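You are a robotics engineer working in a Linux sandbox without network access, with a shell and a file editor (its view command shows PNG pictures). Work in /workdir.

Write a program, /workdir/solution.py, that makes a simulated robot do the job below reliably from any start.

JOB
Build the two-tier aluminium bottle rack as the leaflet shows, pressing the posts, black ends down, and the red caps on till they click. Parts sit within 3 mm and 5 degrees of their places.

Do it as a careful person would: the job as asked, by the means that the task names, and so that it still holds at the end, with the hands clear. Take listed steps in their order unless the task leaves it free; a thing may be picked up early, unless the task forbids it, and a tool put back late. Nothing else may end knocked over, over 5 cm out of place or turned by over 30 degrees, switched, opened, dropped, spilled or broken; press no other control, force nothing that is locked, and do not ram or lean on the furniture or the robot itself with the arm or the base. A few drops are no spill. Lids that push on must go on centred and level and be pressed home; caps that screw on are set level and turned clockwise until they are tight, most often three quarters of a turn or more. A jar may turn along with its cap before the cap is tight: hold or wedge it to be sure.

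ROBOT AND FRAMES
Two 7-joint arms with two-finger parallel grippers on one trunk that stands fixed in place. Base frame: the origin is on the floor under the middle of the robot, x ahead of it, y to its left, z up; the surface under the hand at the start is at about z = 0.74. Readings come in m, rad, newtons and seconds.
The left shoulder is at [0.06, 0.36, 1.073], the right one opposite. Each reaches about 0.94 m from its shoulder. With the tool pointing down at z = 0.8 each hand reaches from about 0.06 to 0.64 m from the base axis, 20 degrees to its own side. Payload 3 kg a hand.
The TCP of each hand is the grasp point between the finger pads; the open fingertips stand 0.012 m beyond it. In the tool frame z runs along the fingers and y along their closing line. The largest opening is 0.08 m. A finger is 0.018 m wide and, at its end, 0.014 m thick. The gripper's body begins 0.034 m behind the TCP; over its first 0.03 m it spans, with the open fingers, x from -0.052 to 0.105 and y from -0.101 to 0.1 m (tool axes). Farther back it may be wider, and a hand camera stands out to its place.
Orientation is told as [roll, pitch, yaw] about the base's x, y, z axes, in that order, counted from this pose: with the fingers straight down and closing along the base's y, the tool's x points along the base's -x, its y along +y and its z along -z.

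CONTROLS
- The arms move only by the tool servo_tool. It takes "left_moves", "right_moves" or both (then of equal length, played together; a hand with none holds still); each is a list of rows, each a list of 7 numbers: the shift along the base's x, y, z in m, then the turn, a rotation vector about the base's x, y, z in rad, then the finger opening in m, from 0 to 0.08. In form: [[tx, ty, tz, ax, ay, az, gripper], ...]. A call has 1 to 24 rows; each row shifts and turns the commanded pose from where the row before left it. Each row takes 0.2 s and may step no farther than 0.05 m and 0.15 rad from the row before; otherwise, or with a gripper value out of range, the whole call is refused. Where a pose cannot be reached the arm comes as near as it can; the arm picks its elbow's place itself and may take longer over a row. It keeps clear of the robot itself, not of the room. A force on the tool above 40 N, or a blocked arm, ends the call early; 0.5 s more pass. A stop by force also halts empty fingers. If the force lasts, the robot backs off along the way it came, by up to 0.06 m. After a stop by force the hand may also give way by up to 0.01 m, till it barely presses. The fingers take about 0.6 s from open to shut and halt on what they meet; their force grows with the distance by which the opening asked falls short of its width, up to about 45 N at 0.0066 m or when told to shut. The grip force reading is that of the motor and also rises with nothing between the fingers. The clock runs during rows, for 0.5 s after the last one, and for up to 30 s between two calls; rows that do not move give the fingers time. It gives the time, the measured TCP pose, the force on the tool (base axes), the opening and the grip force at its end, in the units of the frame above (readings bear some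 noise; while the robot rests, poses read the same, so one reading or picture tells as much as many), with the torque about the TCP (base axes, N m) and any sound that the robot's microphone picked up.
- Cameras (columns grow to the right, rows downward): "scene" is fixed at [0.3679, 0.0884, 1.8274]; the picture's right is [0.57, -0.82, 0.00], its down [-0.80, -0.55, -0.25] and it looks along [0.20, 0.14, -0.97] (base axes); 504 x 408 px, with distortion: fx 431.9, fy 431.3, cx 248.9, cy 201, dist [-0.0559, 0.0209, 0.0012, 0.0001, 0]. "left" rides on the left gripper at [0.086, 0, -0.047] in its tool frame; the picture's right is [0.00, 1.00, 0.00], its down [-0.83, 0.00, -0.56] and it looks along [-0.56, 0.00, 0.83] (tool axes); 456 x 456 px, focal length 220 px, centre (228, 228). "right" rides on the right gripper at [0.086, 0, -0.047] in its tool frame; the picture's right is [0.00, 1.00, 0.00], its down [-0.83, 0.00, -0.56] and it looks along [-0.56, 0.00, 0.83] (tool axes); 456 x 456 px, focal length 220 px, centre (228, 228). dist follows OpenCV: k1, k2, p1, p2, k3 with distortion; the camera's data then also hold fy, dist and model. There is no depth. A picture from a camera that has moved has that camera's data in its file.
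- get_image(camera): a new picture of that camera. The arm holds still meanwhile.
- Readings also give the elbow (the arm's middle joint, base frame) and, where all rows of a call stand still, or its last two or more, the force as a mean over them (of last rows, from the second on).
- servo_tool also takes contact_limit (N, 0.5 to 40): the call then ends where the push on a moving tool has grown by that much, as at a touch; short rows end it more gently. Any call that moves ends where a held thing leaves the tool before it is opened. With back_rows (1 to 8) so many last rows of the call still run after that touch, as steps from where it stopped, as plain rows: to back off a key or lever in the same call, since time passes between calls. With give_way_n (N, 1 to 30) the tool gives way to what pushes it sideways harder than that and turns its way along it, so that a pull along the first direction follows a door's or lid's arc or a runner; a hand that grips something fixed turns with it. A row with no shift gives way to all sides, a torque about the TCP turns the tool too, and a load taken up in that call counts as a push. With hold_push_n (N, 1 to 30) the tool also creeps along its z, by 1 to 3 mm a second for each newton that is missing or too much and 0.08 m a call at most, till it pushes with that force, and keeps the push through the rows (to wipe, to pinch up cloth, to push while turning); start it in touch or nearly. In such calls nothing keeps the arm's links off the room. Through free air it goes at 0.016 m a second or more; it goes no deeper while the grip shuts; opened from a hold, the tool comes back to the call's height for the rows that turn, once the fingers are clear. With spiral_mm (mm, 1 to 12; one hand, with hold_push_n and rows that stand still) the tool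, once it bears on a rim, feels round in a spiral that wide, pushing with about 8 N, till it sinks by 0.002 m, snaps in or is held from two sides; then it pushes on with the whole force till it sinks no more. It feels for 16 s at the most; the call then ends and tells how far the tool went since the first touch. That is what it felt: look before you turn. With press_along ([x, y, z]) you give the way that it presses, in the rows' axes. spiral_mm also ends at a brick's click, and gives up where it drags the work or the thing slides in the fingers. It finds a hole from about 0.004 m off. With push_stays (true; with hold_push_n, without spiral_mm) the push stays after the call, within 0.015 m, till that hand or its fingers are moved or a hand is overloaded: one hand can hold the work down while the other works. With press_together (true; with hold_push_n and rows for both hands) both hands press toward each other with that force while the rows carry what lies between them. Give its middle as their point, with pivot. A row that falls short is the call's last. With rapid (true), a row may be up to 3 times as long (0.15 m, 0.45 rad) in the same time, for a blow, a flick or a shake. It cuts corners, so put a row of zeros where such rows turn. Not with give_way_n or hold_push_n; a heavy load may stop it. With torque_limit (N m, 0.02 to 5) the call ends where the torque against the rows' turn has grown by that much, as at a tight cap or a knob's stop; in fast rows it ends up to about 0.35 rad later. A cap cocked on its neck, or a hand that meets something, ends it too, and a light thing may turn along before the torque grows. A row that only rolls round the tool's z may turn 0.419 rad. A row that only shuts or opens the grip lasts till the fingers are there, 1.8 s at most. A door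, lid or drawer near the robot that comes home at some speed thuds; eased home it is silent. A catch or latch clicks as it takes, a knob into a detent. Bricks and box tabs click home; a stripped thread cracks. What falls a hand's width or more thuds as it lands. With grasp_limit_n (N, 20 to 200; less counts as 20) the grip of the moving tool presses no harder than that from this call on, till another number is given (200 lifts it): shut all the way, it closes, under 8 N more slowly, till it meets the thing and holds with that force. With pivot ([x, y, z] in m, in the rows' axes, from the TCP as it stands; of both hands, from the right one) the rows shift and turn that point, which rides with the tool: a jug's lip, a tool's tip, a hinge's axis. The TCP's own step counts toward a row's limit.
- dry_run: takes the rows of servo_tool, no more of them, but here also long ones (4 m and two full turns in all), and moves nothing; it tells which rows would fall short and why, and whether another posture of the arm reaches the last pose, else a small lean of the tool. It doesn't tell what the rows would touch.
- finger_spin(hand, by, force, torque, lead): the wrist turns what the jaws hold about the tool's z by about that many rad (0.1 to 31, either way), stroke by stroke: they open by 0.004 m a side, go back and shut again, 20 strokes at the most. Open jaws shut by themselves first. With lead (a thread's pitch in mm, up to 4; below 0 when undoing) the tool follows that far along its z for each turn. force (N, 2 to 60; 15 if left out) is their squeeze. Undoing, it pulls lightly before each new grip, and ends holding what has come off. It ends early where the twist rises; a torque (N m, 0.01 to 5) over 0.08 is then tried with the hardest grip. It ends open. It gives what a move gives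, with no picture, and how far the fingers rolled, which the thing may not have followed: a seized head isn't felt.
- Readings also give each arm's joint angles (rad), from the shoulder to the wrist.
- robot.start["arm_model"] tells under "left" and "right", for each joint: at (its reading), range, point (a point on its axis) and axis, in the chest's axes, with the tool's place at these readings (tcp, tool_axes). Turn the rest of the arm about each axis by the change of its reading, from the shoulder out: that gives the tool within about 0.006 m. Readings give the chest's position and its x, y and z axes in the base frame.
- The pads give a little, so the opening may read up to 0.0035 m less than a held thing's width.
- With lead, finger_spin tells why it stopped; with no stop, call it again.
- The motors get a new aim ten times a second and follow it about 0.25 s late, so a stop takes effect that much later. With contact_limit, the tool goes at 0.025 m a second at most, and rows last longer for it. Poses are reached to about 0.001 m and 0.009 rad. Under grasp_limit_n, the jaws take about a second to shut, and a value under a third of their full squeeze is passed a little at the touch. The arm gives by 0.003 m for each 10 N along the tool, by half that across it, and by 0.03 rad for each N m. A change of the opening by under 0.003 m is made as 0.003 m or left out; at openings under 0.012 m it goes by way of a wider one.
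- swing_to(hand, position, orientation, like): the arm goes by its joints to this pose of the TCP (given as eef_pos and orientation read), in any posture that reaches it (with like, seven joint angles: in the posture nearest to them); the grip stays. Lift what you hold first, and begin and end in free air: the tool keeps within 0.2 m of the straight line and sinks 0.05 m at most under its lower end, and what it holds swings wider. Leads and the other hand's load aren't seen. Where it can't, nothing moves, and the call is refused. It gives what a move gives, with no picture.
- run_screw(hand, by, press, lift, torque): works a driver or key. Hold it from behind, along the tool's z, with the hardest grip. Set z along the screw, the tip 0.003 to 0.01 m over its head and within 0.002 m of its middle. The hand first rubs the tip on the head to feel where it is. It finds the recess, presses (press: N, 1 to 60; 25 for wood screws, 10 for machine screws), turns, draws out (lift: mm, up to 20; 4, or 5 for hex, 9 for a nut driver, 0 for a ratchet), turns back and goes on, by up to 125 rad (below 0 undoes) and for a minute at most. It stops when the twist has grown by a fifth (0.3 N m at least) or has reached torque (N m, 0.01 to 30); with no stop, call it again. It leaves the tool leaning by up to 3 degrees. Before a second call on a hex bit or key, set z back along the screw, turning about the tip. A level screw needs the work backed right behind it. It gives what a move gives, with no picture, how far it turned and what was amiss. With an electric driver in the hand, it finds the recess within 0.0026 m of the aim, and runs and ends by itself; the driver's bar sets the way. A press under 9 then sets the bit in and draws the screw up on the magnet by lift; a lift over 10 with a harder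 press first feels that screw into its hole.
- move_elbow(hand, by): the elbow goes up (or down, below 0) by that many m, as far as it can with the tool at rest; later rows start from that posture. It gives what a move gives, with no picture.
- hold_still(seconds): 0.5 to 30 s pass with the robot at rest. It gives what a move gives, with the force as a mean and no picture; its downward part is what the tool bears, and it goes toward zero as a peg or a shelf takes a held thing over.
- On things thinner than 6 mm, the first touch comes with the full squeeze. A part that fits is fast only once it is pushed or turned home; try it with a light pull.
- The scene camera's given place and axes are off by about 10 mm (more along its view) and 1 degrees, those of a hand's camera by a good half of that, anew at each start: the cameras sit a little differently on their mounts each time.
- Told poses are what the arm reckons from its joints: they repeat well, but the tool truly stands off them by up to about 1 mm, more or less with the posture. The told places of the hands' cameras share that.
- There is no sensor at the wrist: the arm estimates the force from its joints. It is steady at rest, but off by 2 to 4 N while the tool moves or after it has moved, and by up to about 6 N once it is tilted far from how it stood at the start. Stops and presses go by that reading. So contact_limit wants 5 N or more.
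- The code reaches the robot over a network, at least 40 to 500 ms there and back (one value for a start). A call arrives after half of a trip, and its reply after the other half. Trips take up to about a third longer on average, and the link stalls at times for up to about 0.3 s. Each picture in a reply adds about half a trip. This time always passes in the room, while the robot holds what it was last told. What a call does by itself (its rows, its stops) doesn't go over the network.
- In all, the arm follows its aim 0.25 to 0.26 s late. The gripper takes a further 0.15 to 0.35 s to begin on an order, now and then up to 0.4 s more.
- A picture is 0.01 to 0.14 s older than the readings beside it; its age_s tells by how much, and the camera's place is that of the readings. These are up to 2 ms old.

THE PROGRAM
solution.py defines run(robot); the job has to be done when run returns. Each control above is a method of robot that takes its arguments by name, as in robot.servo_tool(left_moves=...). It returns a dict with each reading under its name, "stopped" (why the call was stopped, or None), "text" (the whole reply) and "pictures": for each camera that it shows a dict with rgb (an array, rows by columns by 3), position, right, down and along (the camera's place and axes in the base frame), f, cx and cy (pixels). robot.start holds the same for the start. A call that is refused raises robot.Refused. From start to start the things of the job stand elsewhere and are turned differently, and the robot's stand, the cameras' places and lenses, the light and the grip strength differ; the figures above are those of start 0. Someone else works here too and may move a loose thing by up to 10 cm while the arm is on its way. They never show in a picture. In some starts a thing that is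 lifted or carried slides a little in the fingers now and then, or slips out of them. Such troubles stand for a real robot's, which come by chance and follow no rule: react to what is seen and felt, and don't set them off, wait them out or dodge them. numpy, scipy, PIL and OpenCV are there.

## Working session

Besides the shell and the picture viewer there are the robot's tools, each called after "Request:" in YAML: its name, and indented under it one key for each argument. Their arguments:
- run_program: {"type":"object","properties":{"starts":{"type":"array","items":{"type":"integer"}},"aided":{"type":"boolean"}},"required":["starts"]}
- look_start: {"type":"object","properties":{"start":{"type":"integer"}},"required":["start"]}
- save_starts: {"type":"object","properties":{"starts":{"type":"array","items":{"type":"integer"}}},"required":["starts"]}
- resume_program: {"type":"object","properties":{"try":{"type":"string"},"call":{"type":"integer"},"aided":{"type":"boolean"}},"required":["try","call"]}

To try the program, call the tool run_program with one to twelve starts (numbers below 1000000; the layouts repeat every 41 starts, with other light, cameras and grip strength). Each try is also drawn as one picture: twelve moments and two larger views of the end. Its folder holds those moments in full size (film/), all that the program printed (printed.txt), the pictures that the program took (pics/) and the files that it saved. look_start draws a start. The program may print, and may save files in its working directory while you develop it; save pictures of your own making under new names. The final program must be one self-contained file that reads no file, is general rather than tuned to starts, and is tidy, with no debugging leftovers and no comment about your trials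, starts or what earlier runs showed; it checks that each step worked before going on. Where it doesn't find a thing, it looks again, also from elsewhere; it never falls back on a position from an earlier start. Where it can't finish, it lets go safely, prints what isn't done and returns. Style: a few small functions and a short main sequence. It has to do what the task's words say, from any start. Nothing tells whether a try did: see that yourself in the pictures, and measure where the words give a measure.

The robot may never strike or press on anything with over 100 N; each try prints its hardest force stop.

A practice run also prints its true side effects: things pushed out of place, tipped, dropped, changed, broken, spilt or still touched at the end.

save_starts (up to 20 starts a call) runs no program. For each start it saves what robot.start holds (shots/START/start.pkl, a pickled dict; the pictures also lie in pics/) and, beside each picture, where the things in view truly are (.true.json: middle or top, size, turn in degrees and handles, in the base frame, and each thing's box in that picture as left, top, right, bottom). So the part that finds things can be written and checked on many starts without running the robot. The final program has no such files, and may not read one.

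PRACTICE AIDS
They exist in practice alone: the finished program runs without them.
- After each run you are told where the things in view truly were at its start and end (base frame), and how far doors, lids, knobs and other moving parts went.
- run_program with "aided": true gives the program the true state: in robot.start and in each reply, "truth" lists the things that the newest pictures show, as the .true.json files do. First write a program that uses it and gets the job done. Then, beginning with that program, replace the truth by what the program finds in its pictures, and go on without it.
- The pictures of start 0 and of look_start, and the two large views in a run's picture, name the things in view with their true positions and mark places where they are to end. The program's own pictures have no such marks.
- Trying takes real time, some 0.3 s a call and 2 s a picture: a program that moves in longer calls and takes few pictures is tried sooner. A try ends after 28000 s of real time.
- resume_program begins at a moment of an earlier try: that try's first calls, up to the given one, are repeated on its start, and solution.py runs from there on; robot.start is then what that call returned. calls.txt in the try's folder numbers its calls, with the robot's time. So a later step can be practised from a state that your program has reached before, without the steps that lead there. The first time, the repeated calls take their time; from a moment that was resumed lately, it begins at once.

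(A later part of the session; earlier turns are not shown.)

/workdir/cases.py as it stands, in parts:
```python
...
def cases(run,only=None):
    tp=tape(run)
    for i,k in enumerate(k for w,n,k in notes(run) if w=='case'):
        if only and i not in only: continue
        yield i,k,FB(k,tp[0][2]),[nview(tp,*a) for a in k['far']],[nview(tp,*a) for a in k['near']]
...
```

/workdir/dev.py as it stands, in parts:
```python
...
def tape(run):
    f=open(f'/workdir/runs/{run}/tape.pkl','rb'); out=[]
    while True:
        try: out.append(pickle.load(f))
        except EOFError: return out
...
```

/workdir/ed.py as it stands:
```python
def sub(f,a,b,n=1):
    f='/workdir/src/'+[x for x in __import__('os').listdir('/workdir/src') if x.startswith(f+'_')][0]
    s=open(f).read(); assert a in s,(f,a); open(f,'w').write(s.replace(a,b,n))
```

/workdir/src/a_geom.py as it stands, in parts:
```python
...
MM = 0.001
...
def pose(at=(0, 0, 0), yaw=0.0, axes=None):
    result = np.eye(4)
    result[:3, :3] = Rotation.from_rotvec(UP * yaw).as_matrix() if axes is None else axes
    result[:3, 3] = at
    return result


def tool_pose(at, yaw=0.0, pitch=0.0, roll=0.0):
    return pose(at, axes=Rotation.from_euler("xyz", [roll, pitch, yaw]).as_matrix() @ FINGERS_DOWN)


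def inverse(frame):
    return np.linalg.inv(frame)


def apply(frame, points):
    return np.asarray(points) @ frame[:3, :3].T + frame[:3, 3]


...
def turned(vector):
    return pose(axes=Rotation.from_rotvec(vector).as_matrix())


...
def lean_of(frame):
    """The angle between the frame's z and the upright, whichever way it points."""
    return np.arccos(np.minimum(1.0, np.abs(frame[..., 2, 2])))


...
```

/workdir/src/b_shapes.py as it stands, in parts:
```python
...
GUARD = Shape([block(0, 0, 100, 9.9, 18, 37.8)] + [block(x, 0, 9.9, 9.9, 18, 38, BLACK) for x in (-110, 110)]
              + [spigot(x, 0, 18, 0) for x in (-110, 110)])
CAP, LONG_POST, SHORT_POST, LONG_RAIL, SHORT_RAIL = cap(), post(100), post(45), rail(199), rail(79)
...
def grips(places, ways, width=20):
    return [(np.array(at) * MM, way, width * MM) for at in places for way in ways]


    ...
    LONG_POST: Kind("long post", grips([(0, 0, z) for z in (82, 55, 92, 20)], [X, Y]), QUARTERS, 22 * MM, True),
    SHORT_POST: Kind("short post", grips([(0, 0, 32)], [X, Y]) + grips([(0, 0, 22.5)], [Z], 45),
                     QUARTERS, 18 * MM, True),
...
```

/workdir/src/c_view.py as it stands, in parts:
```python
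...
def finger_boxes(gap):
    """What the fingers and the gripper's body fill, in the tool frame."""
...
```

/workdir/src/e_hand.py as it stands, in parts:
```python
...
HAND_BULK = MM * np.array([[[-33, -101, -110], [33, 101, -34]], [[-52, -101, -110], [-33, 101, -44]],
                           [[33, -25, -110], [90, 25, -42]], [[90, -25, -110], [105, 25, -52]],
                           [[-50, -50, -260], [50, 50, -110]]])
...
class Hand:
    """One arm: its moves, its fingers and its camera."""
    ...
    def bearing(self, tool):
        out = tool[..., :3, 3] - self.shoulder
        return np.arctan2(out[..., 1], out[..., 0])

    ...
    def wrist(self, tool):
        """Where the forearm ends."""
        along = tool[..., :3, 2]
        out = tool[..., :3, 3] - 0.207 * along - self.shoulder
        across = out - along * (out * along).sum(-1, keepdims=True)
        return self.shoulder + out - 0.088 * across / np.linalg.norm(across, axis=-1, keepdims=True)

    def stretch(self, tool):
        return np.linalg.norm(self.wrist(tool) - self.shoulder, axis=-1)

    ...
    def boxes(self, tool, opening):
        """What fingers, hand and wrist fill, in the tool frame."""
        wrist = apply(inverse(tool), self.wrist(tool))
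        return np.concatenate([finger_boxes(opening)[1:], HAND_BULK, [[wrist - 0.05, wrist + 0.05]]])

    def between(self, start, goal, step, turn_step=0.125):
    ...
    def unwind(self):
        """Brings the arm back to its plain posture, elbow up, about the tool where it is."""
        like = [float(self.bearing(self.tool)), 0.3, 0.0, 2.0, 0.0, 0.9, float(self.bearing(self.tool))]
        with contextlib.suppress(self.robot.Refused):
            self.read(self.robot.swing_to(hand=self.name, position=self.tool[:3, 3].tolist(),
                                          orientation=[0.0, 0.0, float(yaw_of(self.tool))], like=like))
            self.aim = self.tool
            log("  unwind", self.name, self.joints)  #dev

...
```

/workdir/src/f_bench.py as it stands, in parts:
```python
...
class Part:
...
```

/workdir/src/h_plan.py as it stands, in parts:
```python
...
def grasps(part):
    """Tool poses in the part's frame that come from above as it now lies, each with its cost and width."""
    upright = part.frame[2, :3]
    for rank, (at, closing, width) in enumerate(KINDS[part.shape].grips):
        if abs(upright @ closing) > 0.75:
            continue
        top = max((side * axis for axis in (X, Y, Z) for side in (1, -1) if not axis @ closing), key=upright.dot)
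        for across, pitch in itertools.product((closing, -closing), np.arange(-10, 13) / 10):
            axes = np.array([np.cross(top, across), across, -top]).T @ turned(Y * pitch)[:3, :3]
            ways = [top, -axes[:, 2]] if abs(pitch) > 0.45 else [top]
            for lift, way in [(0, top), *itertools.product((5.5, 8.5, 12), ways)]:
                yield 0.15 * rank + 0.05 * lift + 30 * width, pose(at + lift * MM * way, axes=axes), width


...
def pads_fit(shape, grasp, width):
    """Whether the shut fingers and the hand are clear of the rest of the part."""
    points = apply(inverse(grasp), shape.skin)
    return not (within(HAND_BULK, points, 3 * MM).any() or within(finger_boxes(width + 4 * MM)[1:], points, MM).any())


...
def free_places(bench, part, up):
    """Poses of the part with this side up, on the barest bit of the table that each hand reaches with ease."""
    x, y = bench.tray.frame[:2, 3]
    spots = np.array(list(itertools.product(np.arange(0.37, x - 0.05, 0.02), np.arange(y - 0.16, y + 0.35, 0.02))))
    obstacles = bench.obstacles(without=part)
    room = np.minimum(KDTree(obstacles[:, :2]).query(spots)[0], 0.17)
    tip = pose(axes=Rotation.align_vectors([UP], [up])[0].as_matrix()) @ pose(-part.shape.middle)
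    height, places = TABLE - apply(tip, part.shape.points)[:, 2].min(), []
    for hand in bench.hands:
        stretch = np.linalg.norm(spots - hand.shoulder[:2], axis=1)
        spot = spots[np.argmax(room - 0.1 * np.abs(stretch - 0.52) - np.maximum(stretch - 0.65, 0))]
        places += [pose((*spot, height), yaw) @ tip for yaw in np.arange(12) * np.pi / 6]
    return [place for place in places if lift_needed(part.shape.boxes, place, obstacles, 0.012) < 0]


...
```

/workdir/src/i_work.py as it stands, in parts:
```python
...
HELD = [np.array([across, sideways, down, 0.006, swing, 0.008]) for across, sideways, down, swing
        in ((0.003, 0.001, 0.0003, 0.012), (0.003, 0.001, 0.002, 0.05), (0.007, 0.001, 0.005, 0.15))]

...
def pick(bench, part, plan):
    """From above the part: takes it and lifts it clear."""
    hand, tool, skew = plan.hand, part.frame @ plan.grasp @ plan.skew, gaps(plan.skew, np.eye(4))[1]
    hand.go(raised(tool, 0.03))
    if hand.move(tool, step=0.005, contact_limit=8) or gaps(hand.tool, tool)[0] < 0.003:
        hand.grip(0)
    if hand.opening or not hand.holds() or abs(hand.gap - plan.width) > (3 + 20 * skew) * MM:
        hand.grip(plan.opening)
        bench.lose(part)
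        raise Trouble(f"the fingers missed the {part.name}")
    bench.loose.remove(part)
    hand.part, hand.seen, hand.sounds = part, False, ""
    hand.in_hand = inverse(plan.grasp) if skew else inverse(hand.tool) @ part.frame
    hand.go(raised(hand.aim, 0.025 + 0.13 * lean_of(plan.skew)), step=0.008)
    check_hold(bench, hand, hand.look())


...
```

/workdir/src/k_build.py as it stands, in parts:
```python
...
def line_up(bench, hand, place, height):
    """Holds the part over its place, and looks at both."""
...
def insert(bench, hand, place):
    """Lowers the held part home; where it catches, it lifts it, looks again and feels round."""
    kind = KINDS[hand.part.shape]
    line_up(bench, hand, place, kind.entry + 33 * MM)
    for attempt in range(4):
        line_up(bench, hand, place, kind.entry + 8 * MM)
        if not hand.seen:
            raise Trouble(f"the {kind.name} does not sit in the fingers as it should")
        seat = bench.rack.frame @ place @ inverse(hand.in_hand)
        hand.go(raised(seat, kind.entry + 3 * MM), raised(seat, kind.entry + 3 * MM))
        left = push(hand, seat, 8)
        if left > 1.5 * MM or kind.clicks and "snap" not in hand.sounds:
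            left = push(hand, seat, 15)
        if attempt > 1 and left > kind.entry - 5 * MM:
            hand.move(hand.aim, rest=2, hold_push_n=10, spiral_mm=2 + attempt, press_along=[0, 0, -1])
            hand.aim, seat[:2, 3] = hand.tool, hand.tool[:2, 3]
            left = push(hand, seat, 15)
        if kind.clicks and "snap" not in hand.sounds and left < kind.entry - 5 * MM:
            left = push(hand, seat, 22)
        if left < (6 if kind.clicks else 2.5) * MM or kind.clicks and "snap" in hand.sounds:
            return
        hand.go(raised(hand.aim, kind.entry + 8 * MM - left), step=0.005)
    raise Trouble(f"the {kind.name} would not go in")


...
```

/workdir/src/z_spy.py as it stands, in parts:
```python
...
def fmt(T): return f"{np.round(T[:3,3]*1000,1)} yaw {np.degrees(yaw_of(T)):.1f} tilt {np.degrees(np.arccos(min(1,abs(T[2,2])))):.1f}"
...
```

```bash
cd /workdir && sed -n '625,716p' runs/018_start17/log.txt | grep -v '^   tier\|^    way' | awk '!/^  move/ || /\{|stopped|heard|short/' | sed 's/contact_limit/cl/; s/ gap / g/; s/  */ /g; s/\[ /[/g; s/^ move //' | cut -c1-250; ls runs/018_start17 | head -5; sed -n '928,940p' runs/018_start17/log.txt | cut -c1-420
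```

```text
PICK long rail right [-25. 0. 15.5] yaw -180.0 tilt 0.0 [0. 0. 0.] 0.034 leans 0.0 0.0 goal [352.6 75. 868.7] yaw -89.9 tilt 0.2
 look #260 right
relocate long rail 0.92 [574.2 -106.5 744.2] yaw -87.6 tilt 0.1 [0.4 -0.1 -0.4 1.2 0.1 -1.1]
right [572.5 -81.8 759.1] yaw 92.4 tilt 0.3 err [-0.7 -0.3 -0.6 -4.9 0.4 0. ] g0.0344 {'cl': 8} #262 t=483.7 F=[1.2, 1.3, 0.1] 
 look #265 right
hold 0.8 [0. 0.2 0.3 -0.1 -2.1 -1.6]
 look #269 right
hold 0.7 [-1.9 -0.3 -0.3 0. -0.2 -0.5]
relocate rack 0.65 [403.6 74.7 740.5] yaw -89.8 tilt 0.3 [0.7 -0. -0.3 1.3 -2.1 2.4]
 look #271 right
hold 0.74 [-1.8 0.3 0.1 -0.1 -2.6 0.3]
relocate rack 0.65 [403.8 74.4 740.1] yaw -89.6 tilt 0.3 [0.2 -0.2 -0.4 1.5 -0.2 3.1]
right [353. 95.2 891. ] yaw 90.1 tilt 1.0 err [0.5 0.1 16.2 -6.9 -0.6 -3.1] g0.0195 {'cl': 8} #273 t=502.5 F=[2.0, -0.1, -1.0] TOUCH
LEFT TO GO [0.5 0.1 8.2 -6.9 -0.6 -3.1]
right [353.1 95.5 890.8] yaw 90.1 tilt 1.0 err [0.6 0.4 19.5 -6.9 0.4 -3.1] g0.0195 {'cl': 15} #274 t=504.8 F=[1.8, 0.0, -0.5] TOUCH
LEFT TO GO [0.6 0.4 8. -6.9 0.4 -3.1]
 look #277 right
hold 0.64 [1.1 -0.1 -0.4 -0.2 93.9 1.7]
relocate rack 0.64 [403.5 74.8 740.6] yaw -89.7 tilt 0.3 [-0.3 0.4 0.6 -0.5 0.3 -2.7]
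right [352. 96.9 891. ] yaw 90.3 tilt 4.4 err [-0.2 0.1 15.9 -6.2 2.3 0.7] g0.0195 {'cl': 8} #279 t=512.7 F=[-0.6, 0.2, -1.1] TOUCH
LEFT TO GO [-0.2 0.1 7.9 -6.2 2.3 0.7]
right [352.3 97.3 890.8] yaw 90.2 tilt 4.7 err [0.1 0.5 19.2 -1.2 -5.6 -1. ] g0.0195 {'cl': 15} #280 t=515.4 F=[2.6, 0.3, -0.7] TOUCH
LEFT TO GO [0.1 0.5 7.7 -1.2 -5.6 -1. ]
 look #283 right
hold 0.65 [-0.9 0.1 0.3 0.3 99.8 0.3]
relocate rack 0.65 [403.6 75.2 740.3] yaw -89.7 tilt 0.2 [0.1 0.4 -0.3 0.8 1. 0.3]
right [352.5 96.5 891.2] yaw 90.4 tilt 10.3 err [-0. 0.3 16.2 -3.9 3.1 2.2] g0.0195 {'cl': 8} #285 t=523.4 F=[2.1, 1.0, 0.4] TOUCH
LEFT TO GO [-0. 0.3 8.2 -3.9 3.1 2.2]
right [352.8 96.4 891.2] yaw 90.3 tilt 10.5 err [0.3 0.2 19.7 0.1 3.1 0.2] g0.0195 {'cl': 15} #286 t=525.9 F=[1.0, 0.7, -0.1] TOUCH
LEFT TO GO [0.3 0.2 8.2 0.1 3.1 0.2]
 look #289 right
hold 0.72 [-1. 0.1 0.1 -0.1 102.8 -2. ]
relocate rack 0.63 [403.7 75.3 740.3] yaw -89.6 tilt 0.1 [0.1 0.1 -0. 0.5 1.1 1.5]
right [352.2 95. 891.3] yaw 90.2 tilt 16.3 err [-0.7 -0.1 16.5 -2.2 -3.2 -0.8] g0.0197 {'cl': 8} #291 t=533.9 F=[-1.0, 0.6, 0.9] TOUCH
LEFT TO GO [-0.7 -0.1 8.5 -2.2 -3.2 -0.8]
right [352.6 95. 891.2] yaw 90.1 tilt 16.4 err [-0.3 -0.1 19.9 -1.2 -2.2 -2.5] g0.0197 {'cl': 15} #292 t=536.2 F=[3.1, 1.3, -0.1] TOUCH
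LEFT TO GO [-0.3 -0.1 8.4 -1.2 -2.2 -2.5]
TROUBLE the long rail would not go in
calls.txt
film
film.png
log.txt
notes.pkl
  move right [353.1 105.1 896.5] yaw 93.3 tilt 5.9 err [ 0.5 -0.2 23.8 -3.1  7.4 40.8] gap 0.0189 {'contact_limit': 15} #411 t=791.8 F=[0.9, 2.3, 1.6] TOUCH
LEFT TO GO [ 0.5 -0.2 18.2 -3.8  8.7 51.7]
  move right [352.8 104.3 905.6] yaw 92.7 tilt 5.9 err [ -0.3  -0.8  -0.7   0.    0.  -11. ] gap 0.0189  #412 t=792.9 F=[0.4, -0.3, -4.6] 
TROUBLE the long rail would not go in
  move right [352.5 104.3 945.6] yaw 92.7 tilt 6.0 err [-0.3  0.   0.   2.1 -1.9  0.8] gap 0.0189  #413 t=794.5 F=[1.4, -0.4, -2.9] 
  move right [646.7 209.3 792.4] yaw -0.0 tilt 6.3 err [-9.2 -8.6  0.3 -3.  -5.  -0.4] gap 0.0189  #414 t=799.9 F=[2.5, -0.7, 1.1] 
  move right [646.6 209.4 792.9] yaw -0.0 tilt 6.4 err [-9.3 -8.5  0.8 -3.  -7.  -0.4] gap 0.0189  #415 t=800.8 F=[2.4, -0.2, -1.9] 
TROUBLE the right hand did not get where it should
  move right [646.8 209.3 832.4] yaw -0.0 tilt 6.3 err [ 0.2 -0.1 -0.5 -0.   2.  -0. ] gap 0.0189  #416 t=802.5 F=[1.2, -0.5, -1.9] 
  move right [647.1 209.1 792.3] yaw -0.0 tilt 6.3 err [-8.8 -8.8  0.1 -0.  -0.  -0.4] gap 0.0189  #417 t=804.4 F=[3.2, -0.4, -0.4] 
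  move right [647.  209.2 792.3] yaw -0.0 tilt 6.3 err [-8.9 -8.7  0.1 -0.  -0.  -0.4] gap 0.0189  #418 t=805.4 F=[3.2, -0.5, -0.3] 
TROUBLE the right hand did not get where it should
  move right [647.  210.3 832.3] yaw -0.0 tilt 6.3 err [ 0.   1.1  0.   0.   0.  -0. ] gap 0.0189  #419 t=807.1 F=[2.3, 0.6, -1.9] 
```

```bash
cd /workdir && cat show.py | head -30; python3 -c "
import cv2,numpy as np
ims=[cv2.imread(f'runs/018_start17/o{n:03d}.jpg')[::-1,::-1] for n in (265,269,271,277)]
im=np.vstack([np.hstack(ims[:2]),np.hstack(ims[2:])]); cv2.imwrite('m.jpg',cv2.resize(im,None,fx=0.8,fy=0.8,interpolation=cv2.INTER_AREA))"; sed -n '625,660p' runs/018_start17/log.txt | grep 'tier\|hold\|look'; grep -A12 -m1 '^    way' runs/018_start16/log.txt | head -9
```

```text
import sys,pickle,cv2,numpy as np
def load(f):
    return pickle.load(open(f,'rb'))
def mont(ims,cols,out):
    h=max(i.shape[0] for i in ims); w=max(i.shape[1] for i in ims)
    ims=[cv2.copyMakeBorder(i,0,h-i.shape[0],0,w-i.shape[1],0) for i in ims]
    while len(ims)%cols: ims.append(np.zeros_like(ims[0]))
    cv2.imwrite(out,np.vstack([np.hstack(ims[i:i+cols]) for i in range(0,len(ims),cols)]))
if __name__=='__main__':
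    out,cols,sc=sys.argv[1],int(sys.argv[2]),float(sys.argv[3])
    ims=[]
    for f in sys.argv[4:]:
        im=load(f)[0]['rgb'][:,:,::-1] if f.endswith('pkl') else cv2.imread(f)
        if im.shape[0]==im.shape[1]: im=im[::-1,::-1]
        ims.append(cv2.resize(np.ascontiguousarray(im),None,fx=sc,fy=sc,interpolation=cv2.INTER_CUBIC))
    mont(ims,cols,out)
  look #260 right
   tier 0.92 [ 0.4 -0.1 -0.4  1.2  0.1 -1.1]
   tier 0.93 [ 0.4 -0.1 -0.3  1.3  0.  -1.1]
   tier 0.94 [ 0.5 -1.4 -0.4  9.8  1.7 -1.4]
  look #265 right
   tier 0.8 [ 0.   0.2  0.3 -0.1 -2.1 -1.6]
   tier 0.79 [-0.8  0.2  0.3 -0.1 -0.9 -1.8]
   tier 0.79 [-1.1  0.2  0.4 -0.1 -0.6 -1.8]
hold 0.8 [ 0.   0.2  0.3 -0.1 -2.1 -1.6]
  look #269 right
   tier 0.7 [-1.9 -0.3 -0.3  0.  -0.2 -0.5]
   tier 0.7 [-0.5 -0.3 -0.5  0.1 -2.4 -0.2]
   tier 0.69 [-0.7 -0.3 -0.5  0.1 -2.  -0.3]
hold 0.7 [-1.9 -0.3 -0.3  0.  -0.2 -0.5]
   tier 0.65 [ 0.7 -0.  -0.3  1.3 -2.1  2.4]
   tier 0.65 [ 0.7 -0.1 -0.3  1.4 -2.1  2.6]
  look #271 right
   tier 0.73 [ 1.7  0.3  0.3  0.   0.1 -0. ]
   tier 0.75 [ 0.6  0.4  0.4 -0.1  1.9 -0.1]
   tier 0.75 [-4.1  0.4  0.3 -0.1  0.5  0. ]
hold 0.74 [-1.8  0.3  0.1 -0.1 -2.6  0.3]
   tier 0.65 [ 0.2 -0.2 -0.4  1.5 -0.2  3.1]
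   tier 0.65 [ 0.2 -0.2 -0.4  1.5 -0.2  3.1]
    way [ 0.  1. -0.] 0.873 0.707 0.55
    way [-0. -1. -0.] 0.876 0.707 0.55
    way [-0.  1. -0.] 0.886 0.746 0.55
    way [ 0. -1. -0.] 0.89 0.746 0.55
    way [0. 0. 1.] 0.875 0.761 0.49
    way [-0.   -0.01 -1.  ] 0.733 0.576 0.61
    way [ 0.    0.01 -1.  ] 0.742 0.575 0.61
    way [-0. -0.  1.] 0.878 0.759 0.49
SEEK near 6 0.89 0.75 [600.3 -20.5 754.3] yaw -71.7 tilt 89.8 [ 0. -1. -0.]
```

View /workdir/m.jpg

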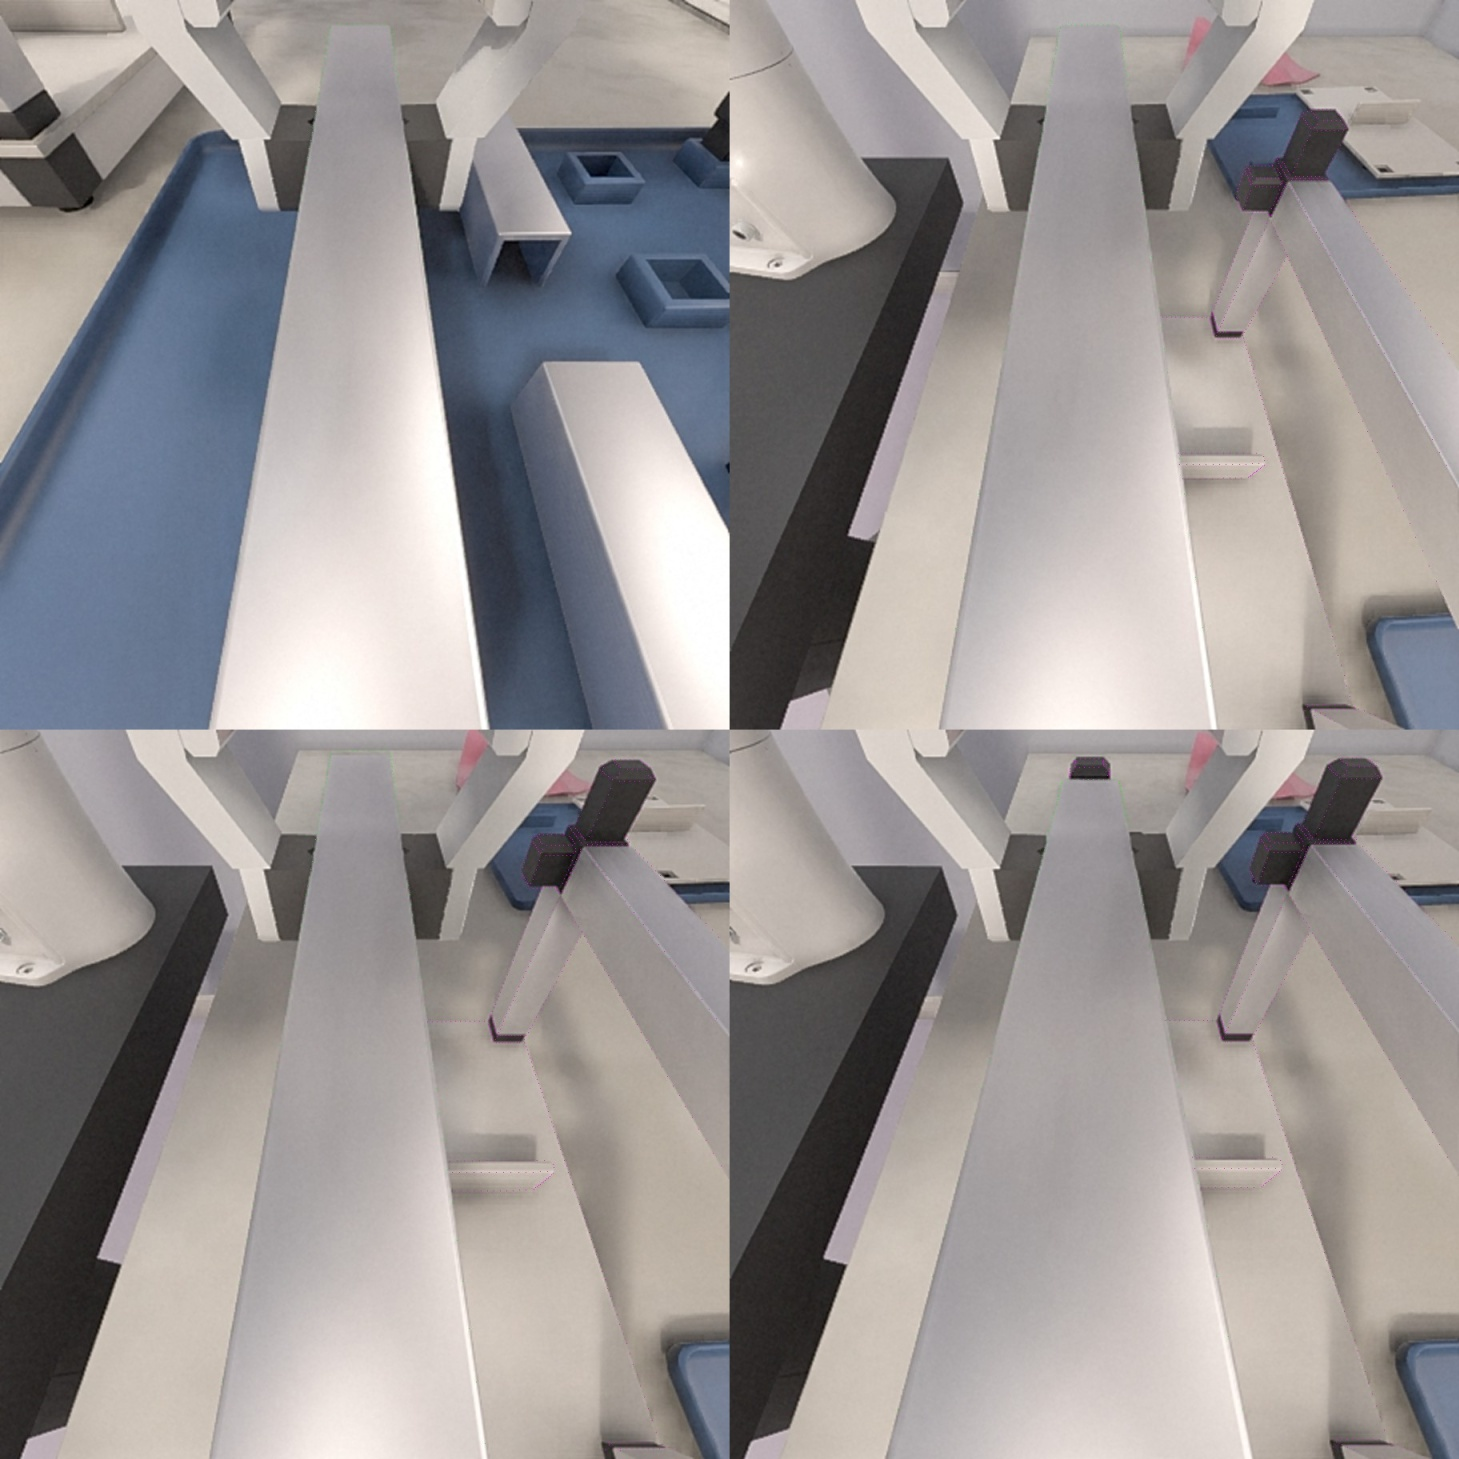

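```bash
cd /workdir && cat > t18.py <<'E'
from dev import *
tp=tape('018_start16'); st=tp[0][2]
def fk(st,h,q):
    m=st['arm_model'][h]; T=np.eye(4); P=[];A=[]
    for at,p,a,qi in zip(m['at'],m['point'],m['axis'],q):
        P.append(apply(T,p)); A.append(T[:3,:3]@a)
        T=T@pose(p)@turned(np.array(a)*(qi-at))@pose(-np.array(p))
    c=np.array(st['chest position'])
    return np.array(P)+c,np.array(A),apply(T,m['tcp'])+c
if __name__=='__main__':
  print({k:np.round(v,3).tolist() for k,v in st['arm_model']['right'].items() if k!='range'})
  for n in (353,398,444):
    r=tp[n][2]; P,A,t=fk(st,'right',r['right_joint angles'])
    print(n,r['right_joint angles'],r['right_elbow'],r['right_eef_pos'],np.round(t,3))
    for i in (3,4,5,6): print('  j',i+1,np.round(P[i],3),np.round(A[i],2))
    ro,pi,ya=r['right_orientation']; T=tool_pose(r['right_eef_pos'],ya,pi,ro)
    class R: start=st
    print('  my wrist',np.round(Hand(R,'right').wrist(T),3))
E
python3 t18.py; python3 -c "
import cv2
im=cv2.imread('runs/018_start16/film.png'); print(im.shape)"; ls runs/018_start16/film
```

```text
(1000, 1280, 3)
00_0s.png
01_51s.png
02_77s.png
03_115s.png
04_146s.png
05_203s.png
06_255s.png
07_351s.png
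08_440s.png
09_628s.png
10_743s.png
11_847s.pngTraceback (most recent call last):
  File "/workdir/t18.py", line 11, in <module>
    print({k:np.round(v,3).tolist() for k,v in st['arm_model']['right'].items() if k!='range'})
             ~~~~~~~~^^^^^
    return _wrapfunc(a, 'round', decimals=decimals, out=out)
    return _wrapit(obj, method, *args, **kwds)
    result = getattr(arr, method)(*args, **kwds)
numpy._core._exceptions._UFuncOutputCastingError: Cannot cast ufunc 'multiply' output from dtype('float64') to dtype('bool') with casting rule 'same_kind'
```

```bash
cd /workdir && sed -i "s/  print({k:np.round.*/  print(st['arm_model']['right'].keys(), st['arm_model']['right']['range'])/" t18.py && python3 t18.py
```

```text
dict_keys(['at', 'range', 'point', 'axis', 'slides', 'tcp', 'tool_axes']) [[-2.86234, 2.86234], [-1.72788, 1.72788], [-2.86234, 2.86234], [0.10472, 3.03687], [-2.86234, 2.86234], [-0.57596, 3.12414], [-3.64774, 2.07694]]
353 [0.826, 1.063, -0.12, 1.215, -0.529, 1.491, -0.628] [0.281, -0.1342, 1.155] [0.6049, -0.0175, 0.7833] [ 0.6  -0.02  0.78]
  j 4 [ 0.28 -0.13  1.16] [-0.69  0.72 -0.1 ]
  j 5 [0.54 0.09 0.97] [ 0.6   0.48 -0.64]
  j 6 [0.54 0.09 0.97] [-0.8   0.36 -0.47]
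  j 7 [0.6  0.06 0.85] [ 0.04 -0.76 -0.65]
  my wrist [0.53 0.1  0.96]
398 [0.925, 1.073, -0.274, 1.222, -0.398, 1.466, -0.702] [0.268, -0.121, 1.1539] [0.6053, -0.0179, 0.7872] [ 0.6  -0.02  0.79]
  j 4 [ 0.27 -0.12  1.15] [-0.69  0.68 -0.24]
  j 5 [0.54 0.09 0.97] [ 0.64  0.43 -0.63]
  j 6 [0.54 0.09 0.97] [-0.76  0.4  -0.51]
  j 7 [0.6  0.06 0.85] [ 0.03 -0.76 -0.65]
  my wrist [0.53 0.1  0.96]
444 [1.051, 1.089, -0.457, 1.251, -0.246, 1.431, -0.77] [0.248, -0.1048, 1.1538] [0.6049, -0.0182, 0.7953] [ 0.6  -0.02  0.8 ]
  j 4 [ 0.25 -0.1   1.15] [-0.68  0.62 -0.39]
  j 5 [0.54 0.1  0.98] [ 0.7   0.38 -0.61]
  j 6 [0.54 0.1  0.98] [-0.71  0.44 -0.55]
  j 7 [0.6  0.06 0.86] [ 0.04 -0.76 -0.65]
  my wrist [0.53 0.1  0.97]
```

View /workdir/runs/018_start16/film/10_743s.png

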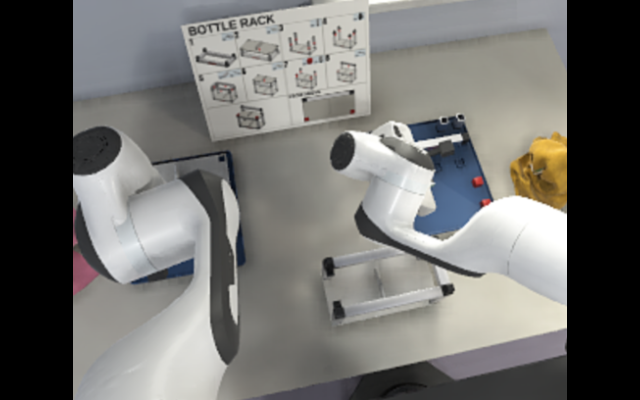

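```bash
cd /workdir && cat ed.py && python3 - <<'E'
from t18 import *
for h in ('left','right'):
    print(h,np.round(st['arm_model'][h]['axis'],2).tolist())
import cv2
ims=[cv2.imread(f'runs/018_start16/film/{f}')[:,70:570] for f in ('00_0s.png','06_255s.png')]
cv2.imwrite('m.jpg',np.hstack(ims))
E
```

```text
def sub(f,a,b,n=1):
    f='/workdir/src/'+[x for x in __import__('os').listdir('/workdir/src') if x.startswith(f+'_')][0]
    s=open(f).read(); assert a in s,(f,a); open(f,'w').write(s.replace(a,b,n))
left [[0.0, 0.0, -1.0], [0.08, 1.0, 0.0], [0.43, -0.04, -0.9], [0.18, 0.98, 0.05], [-0.89, 0.14, 0.43], [0.16, 0.99, 0.0], [0.0, -0.0, 1.0]]
right [[0.0, 0.0, 1.0], [-0.2, 0.98, 0.0], [0.16, 0.03, 0.99], [-0.27, 0.96, 0.01], [0.76, 0.22, -0.61], [-0.28, 0.96, 0.0], [-0.0, 0.0, -1.0]]
```

View /workdir/m.jpg

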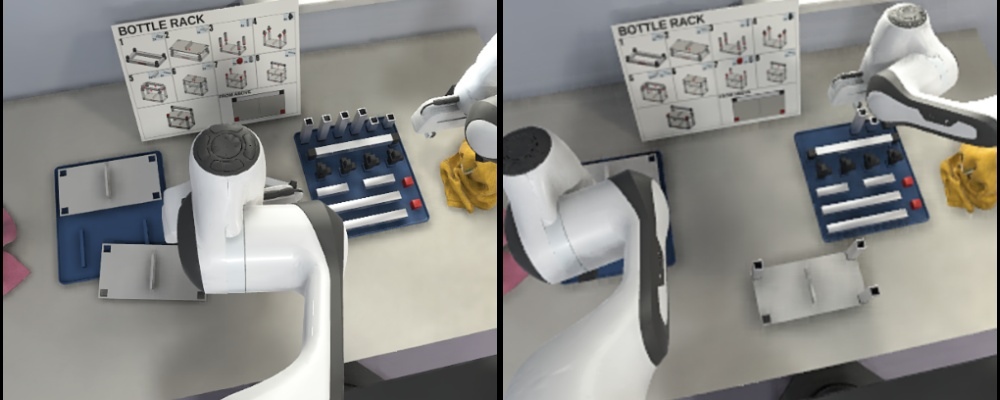

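```bash
cd /workdir && cp -r src src_v3 && python3 - <<'E'
from ed import sub
sub('e','''        """What fingers, hand and wrist fill, in the tool frame."""
        wrist = apply(inverse(tool), self.wrist(tool))
        return np.concatenate([finger_boxes(opening)[1:], HAND_BULK, [[wrist - 0.05, wrist + 0.05]]])
''','''        """What fingers, hand, wrist and the plate on the forearm's inner side fill, in the tool frame."""
        wrist, shoulder = apply(inverse(tool), [self.wrist(tool), self.shoulder])
        inward, hinge = unit(shoulder - wrist), unit(np.cross(wrist - shoulder, Z))
        back = Rotation.from_rotvec(hinge * np.arccos(min(self.stretch(tool) / 0.72, 1))).apply(inward)
        arm = [wrist, *(wrist - 0.082 * self.side * hinge + length * back for length in (0, 0.09, 0.18))]
        return np.concatenate([finger_boxes(opening)[1:], HAND_BULK, np.array(arm)[:, None] + [[-0.048], [0.048]]])
''')
sub('a','''def inverse(frame):''','''def unit(vector):
    return vector / np.linalg.norm(vector, axis=-1, keepdims=True)


def inverse(frame):''')
sub('e','''        return self.shoulder + out - 0.088 * across / np.linalg.norm(across, axis=-1, keepdims=True)''','''        return self.shoulder + out - 0.088 * unit(across)''')
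sub('e','''        like = [float(self.bearing(self.tool)), 0.3, 0.0, 2.0, 0.0, 0.9, float(self.bearing(self.tool))]
''','''        swing = float(-self.side * self.bearing(self.tool))
        like = [swing, 0.3, 0.0, 2.0, 0.0, 0.9, swing]
''')
sub('i','((0.003, 0.001, 0.0003, 0.012), (0.003','((0.0007, 0.001, 0.0003, 0.012), (0.003')
sub('h','''                yield 0.15 * rank + 0.05 * lift + 30 * width, pose(at + lift * MM * way, axes=axes), width''',
'''                yield cost + 0.05 * lift, pose(at + lift * MM * way, axes=axes), width''')
sub('h','''            ways = [top,''','''            cost = 0.15 * rank + 30 * width + (at[0] * axes[0, 0] < -0.02)
            ways = [top,''')
sub('h','''    """Tool poses in the part's frame that come from above as it now lies, each with its cost and width."""''',
'''    """Costs, tool poses in the part's frame and widths of grasps from above; the camera should see a rail's end."""''')
sub('h','''np.argmax(room - 0.1 * np.abs(stretch - 0.52) - np.maximum(stretch - 0.65, 0))''','''np.argmax(room - 0.1 * np.abs(stretch - 0.52) - 2 * np.maximum(np.abs(stretch - 0.53) - 0.12, 0))''')
sub('b','''grips([(0, 0, 32)], [X, Y]) + grips([(0, 0, 22.5)], [Z], 45)''','''grips([(0, 0, 32), (0, 0, 13)], [X, Y]) + grips([(0, 0, 22.5)], [Z], 45)''')
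E
cat > t19.py <<'E'
from t18 import *
class R: start=st
for h in ('right','left'):
  H=Hand(R,h)
  for n in (353,100,200):
    while h+'_orientation' not in tp[n][2]: n+=1
    r=tp[n][2]; P,A,t=fk(st,h,r[h+'_joint angles'])
    ro,pi,ya=r[h+'_orientation']; T=tool_pose(r[h+'_eef_pos'],ya,pi,ro)
    print(h,n,'true W',P[4],'elbow',P[3],'plate',P[4]-H.side*0.082*A[5],'model',*apply(T,H.boxes(T,0.03)[-4:].mean(1)))
E
python3 t19.py; timeout 280 python3 plan_all.py > p3.txt; cut -c1-170 p3.txt | head -50
```

```text
right 353 true W [0.54 0.09 0.97] elbow [ 0.28 -0.13  1.15] plate [0.48 0.12 0.93] model [0.53 0.1  0.96] [0.48 0.14 0.91] [0.41 0.1  0.95] [0.34 0.06 0.99]
right 100 true W [ 0.38 -0.07  1.06] elbow [ 0.2  -0.27  1.35] plate [ 0.31 -0.02  1.06] model [ 0.37 -0.05  1.06] [0.31 0.   1.06] [ 0.27 -0.03  1.13] [ 0.23 -0.06  1.2 ]
right 200 true W [0.4  0.15 1.16] elbow [ 0.21 -0.16  1.29] plate [0.33 0.19 1.16] model [0.39 0.16 1.16] [0.32 0.2  1.16] [0.28 0.13 1.2 ] [0.23 0.06 1.23]
left 353 true W [0.43 0.48 1.27] elbow [0.07 0.4  1.4 ] plate [0.45 0.4  1.27] model [0.44 0.48 1.27] [0.46 0.4  1.27] [0.38 0.37 1.31] [0.3  0.35 1.35]
left 100 true W [0.43 0.48 1.27] elbow [0.07 0.4  1.4 ] plate [0.45 0.4  1.27] model [0.44 0.48 1.27] [0.46 0.4  1.27] [0.38 0.37 1.31] [0.3  0.35 1.35]
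left 200 true W [0.43 0.48 1.27] elbow [0.07 0.4  1.4 ] plate [0.45 0.4  1.27] model [0.44 0.48 1.27] [0.46 0.4  1.27] [0.38 0.37 1.31] [0.3  0.35 1.35]
0 1s 
1 1s 
2 1s 
3 1s 
4 1s 
5 1s 
6 1s 
7 1s 
8 1s 
9 1s 
10 1s 
11 1s 
12 1s 
13 1s 
14 1s 
15 1s 
16 1s 
17 1s 
18 1s 
19 1s 
20 1s 
21 1s 
22 1s long po r 0.4 s0.0 [ 0 0 82];
23 1s 
24 1s 
25 1s 
26 1s 
27 1s 
28 1s 
29 1s 
30 1s long po r 0.4 s0.0 [ 0 0 90];
31 1s shelf l 0.0 s0.3 [ 0 0 26];
32 1s 
33 1s 
34 1s 
35 1s 
36 1s 
37 1s shelf l 0.0 s0.1 [ 0 0 20];
38 1s 
39 1s 
```

```bash
cd /workdir && python3 - <<'E'
from ed import sub
sub('k','''    for attempt in range(4):
        line_up(bench, hand, place, kind.entry + 8 * MM)
''','''    for attempt in range(5):
        line_up(bench, hand, place, kind.entry + 8 * MM)
        tipped = (hand.tool @ hand.in_hand)[2, 0]
        if attempt and hand.part.shape in (LONG_RAIL, SHORT_RAIL) and abs(tipped) > 0.03:
            place = place @ pose(-np.sign(tipped) * 1.2 * MM * X)
''')
sub('k','''    """Lowers the held part home; where it catches, it lifts it, looks again and feels round."""''',
'''    """Lowers the held part home. Where it catches it looks again, shifts a rail off its high end, and feels round."""''')
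E
timeout 500 python3 t17.py | cut -c1-200; cat > t20.py <<'E'
from cases import *
i,k,b,far,near=next(cases('017_start5',[7]))
b.loose=[q for q in b.loose if q.shape is not GUARD]; p=Part(GUARD,np.eye(4)); b.loose.append(p)
p.frame=free_places(b,p,Y)[1]; print(fmt(p.frame))
G=free_places(b,p,X); print(len(G))
ok=[(c,g,w) for c,g,w in grasps(p) if pads_fit(GUARD,g,w) and 0.55<lean_of(p.frame@g)<1.1]
print(len(ok)); print(sorted({(tuple(np.round(g[:3,3]*1000).astype(int).tolist()),round(float(lean_of(p.frame@g)),1)) for c,g,w in ok})[:30])
E
python3 t20.py
```

```text
 l g[25 0 -2] s0.0 0.1/0.1 up[ 0 0 -1.] > r g[-25  0  1] s0.0 0.6/1.0 up[1 0 0.] > r g[-22  0 18] s0.0 1.2/0.4 up[0 0 1.] 6s
long rail [0. 1. 0.] r g[-25  8 10] s0.0 0.6/1.0 up[1 0 0.] > l g[-22  0 18] s0.0 1.2/0.4 up[0 0 1.] 0s
short rail [0. 1. 0.] r g[ 0 8 10] s0.0 0.8/0.8 up[1 0 0.] > r g[24 0 21] s0.0 1.2/0.4 up[ 0 0 1.] 0s
short rail [-0. -0. -1.] l g[0 0 1] s0.0 0.8/0.8 up[1 0 0.] > r g[24 0 21] s0.0 1.2/0.4 up[ 0 0 1.] 0s
guard rail [0. 1. 0.] r g[-30  6 29] s0.0 0.0/0.0 up[0 1 0.] > r g[-30  6 29] s0.0 0.0/0.0 up[0 1 0.] > r g[-30  6 29] s0.0 0.0/0.0 up[0 1 0.] > r g[-30  6 29] s0.0 0.0/0.0 up[0 1 0.] > r g[-30  6 29]
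guard rail [-0. -0. -1.] l g[88 0 17] s0.0 0.6/1.0 up[1 0 0.] > r g[-27  0 37] s0.3 1.2/0.4 up[0 0 1.] 1s
red cap [1. 0. 0.] l g[12 0 11] s0.0 0.6/0.5 up[0.4 0 0.9] > r g[ 0 0 16] s0.0 0.0/0.0 up[0 0 1.] 0s
red cap [-0. -0. -1.] l g[4 0 4] s0.0 0.5/0.6 up[ 0.9 0 -0.4] > r g[12 0 11] s0.0 0.6/0.5 up[0.4 0 0.9] > r g[ 0 0 16] s0.0 0.0/0.0 up[0 0 1.] 1s
short post [1. 0. 0.] l g[ 8 0 32] s0.0 0.9/0.7 up[0 0 1.] > r g[ 0 0 32] s0.0 0.0/0.0 up[ 0 0 1.] 0s
short post [-0. -0. -1.] l g[10 0 7] s0.0 1.0/0.6 up[1 0 0.] > r g[ 8 0 32] s0.0 0.9/0.7 up[0 0 1.] > r g[ 0 0 32] s0.0 0.0/0.0 up[0 0 1.] 1s
[360.5 -92.1 749.9] yaw 30.0 tilt 90.0
24
88
[((-88, 8, 29), 0.6), ((-88, 8, 29), 0.7), ((-88, 12, 29), 0.6), ((-88, 12, 29), 0.7), ((-88, 12, 29), 0.8), ((-88, 12, 29), 0.9), ((-88, 12, 29), 1.0), ((-83, 7, 29), 0.6), ((-81, 10, 29), 0.6), ((-68, 9, 29), 0.7), ((-67, 10, 29), 0.6), ((-65, 7, 29), 0.6), ((-63, 5, 29), 0.6), ((-60, 6, 29), 0.6), ((-60, 8, 29), 0.6), ((-60, 12, 29), 0.6), ((-60, 12, 29), 0.7), ((-55, 7, 29), 0.6), ((-53, 10, 29), 0.6), ((-37, 10, 29), 0.6), ((-35, 7, 29), 0.6), ((-30, 8, 29), 0.6), ((-30, 12, 29), 0.6), ((-25, 7, 29), 0.6), ((-23, 10, 29), 0.6), ((23, 10, 29), 0.6), ((25, 7, 29), 0.6), ((30, 8, 29), 0.6), ((30, 12, 29), 0.6), ((35, 7, 29), 0.6)]
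```

```bash
cd /workdir && cat > t21.py <<'E'
from dev import *
import os
rows=[]
for run in sorted(os.listdir('runs')):
    if run[:3] not in ('017','018'): continue
    tp=tape(run); st=tp[0][2]
    class R: start=st
    H={h:Hand(R,h) for h in ('left','right')}
    for name,kw,r in tp[1:]:
        for h in H:
            if h+'_moves' in kw and h+'_orientation' in r and name=='servo_tool':
                ro,pi,ya=r[h+'_orientation']; T=tool_pose(r[h+'_eef_pos'],ya,pi,ro); a=H[h]
                out=a.wrist(T)-a.shoulder; s=np.linalg.norm(out)
                rows.append((np.arccos(out@T[:3,2]/s),s,r[h+'_joint angles'][5],r[h+'_joint angles'][4],lean_of(T),'short' in r['text']))
A=np.array(rows); ok=np.abs(A[:,3])<0.3
for lo in np.arange(0.25,0.72,0.05):
    m=ok&(A[:,1]>lo)&(A[:,1]<lo+0.05)
    if m.any(): print(round(lo,2),m.sum(),np.percentile(A[m,0]-A[m,2],[5,50,95]),round(np.arccos((lo+.025)/.72),2),'min j6',A[m,2].min())
e=A[:,0]-np.arccos(np.minimum(A[:,1]/.72,1))
for i in np.argsort(e)[:200:20]: print(np.round(e[i],2),A[i])
E
python3 t21.py
```

```text
0.25 121 [1.15 1.16 1.18] 1.18 min j6 0.051
0.3 121 [1.11 1.14 1.15] 1.1 min j6 0.14
0.35 152 [1.06 1.08 1.11] 1.02 min j6 0.206
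0.4 361 [0.99 1.01 1.05] 0.94 min j6 0.164
0.45 331 [0.91 0.95 0.99] 0.85 min j6 0.164
0.5 318 [0.83 0.86 0.91] 0.75 min j6 0.457
0.55 302 [0.73 0.78 0.82] 0.65 min j6 0.099
0.6 316 [0.62 0.68 0.72] 0.52 min j6 0.689
0.65 334 [0.43 0.53 0.59] 0.36 min j6 0.51
0.7 120 [0.21 0.39 0.41] nan min j6 0.941
-0.03 [ 0.65  0.56  0.7  -2.04  0.87  0.  ]
0.15 [1.3  0.3  0.15 0.33 0.   0.  ]
0.19 [ 1.1   0.44  0.1  -0.33  0.78  0.  ]
0.22 [ 1.34  0.31  0.2  -0.28  0.    0.  ]
0.25 [ 1.39  0.3   0.24 -0.18  0.    0.  ]
0.27 [ 1.36  0.33  0.25 -0.3   0.    0.  ]
0.29 [1.46 0.28 0.29 0.02 0.   0.  ]
0.31 [ 1.15  0.48  0.2  -0.25  0.78  0.  ]
0.33 [1.27 0.42 0.3  0.59 0.09 0.  ]
0.35 [ 1.21  0.47  0.26 -0.27  0.78  0.  ]/workdir/t21.py:18: RuntimeWarning: invalid value encountered in arccos
  if m.any(): print(round(lo,2),m.sum(),np.percentile(A[m,0]-A[m,2],[5,50,95]),round(np.arccos((lo+.025)/.72),2),'min j6',A[m,2].min())
```

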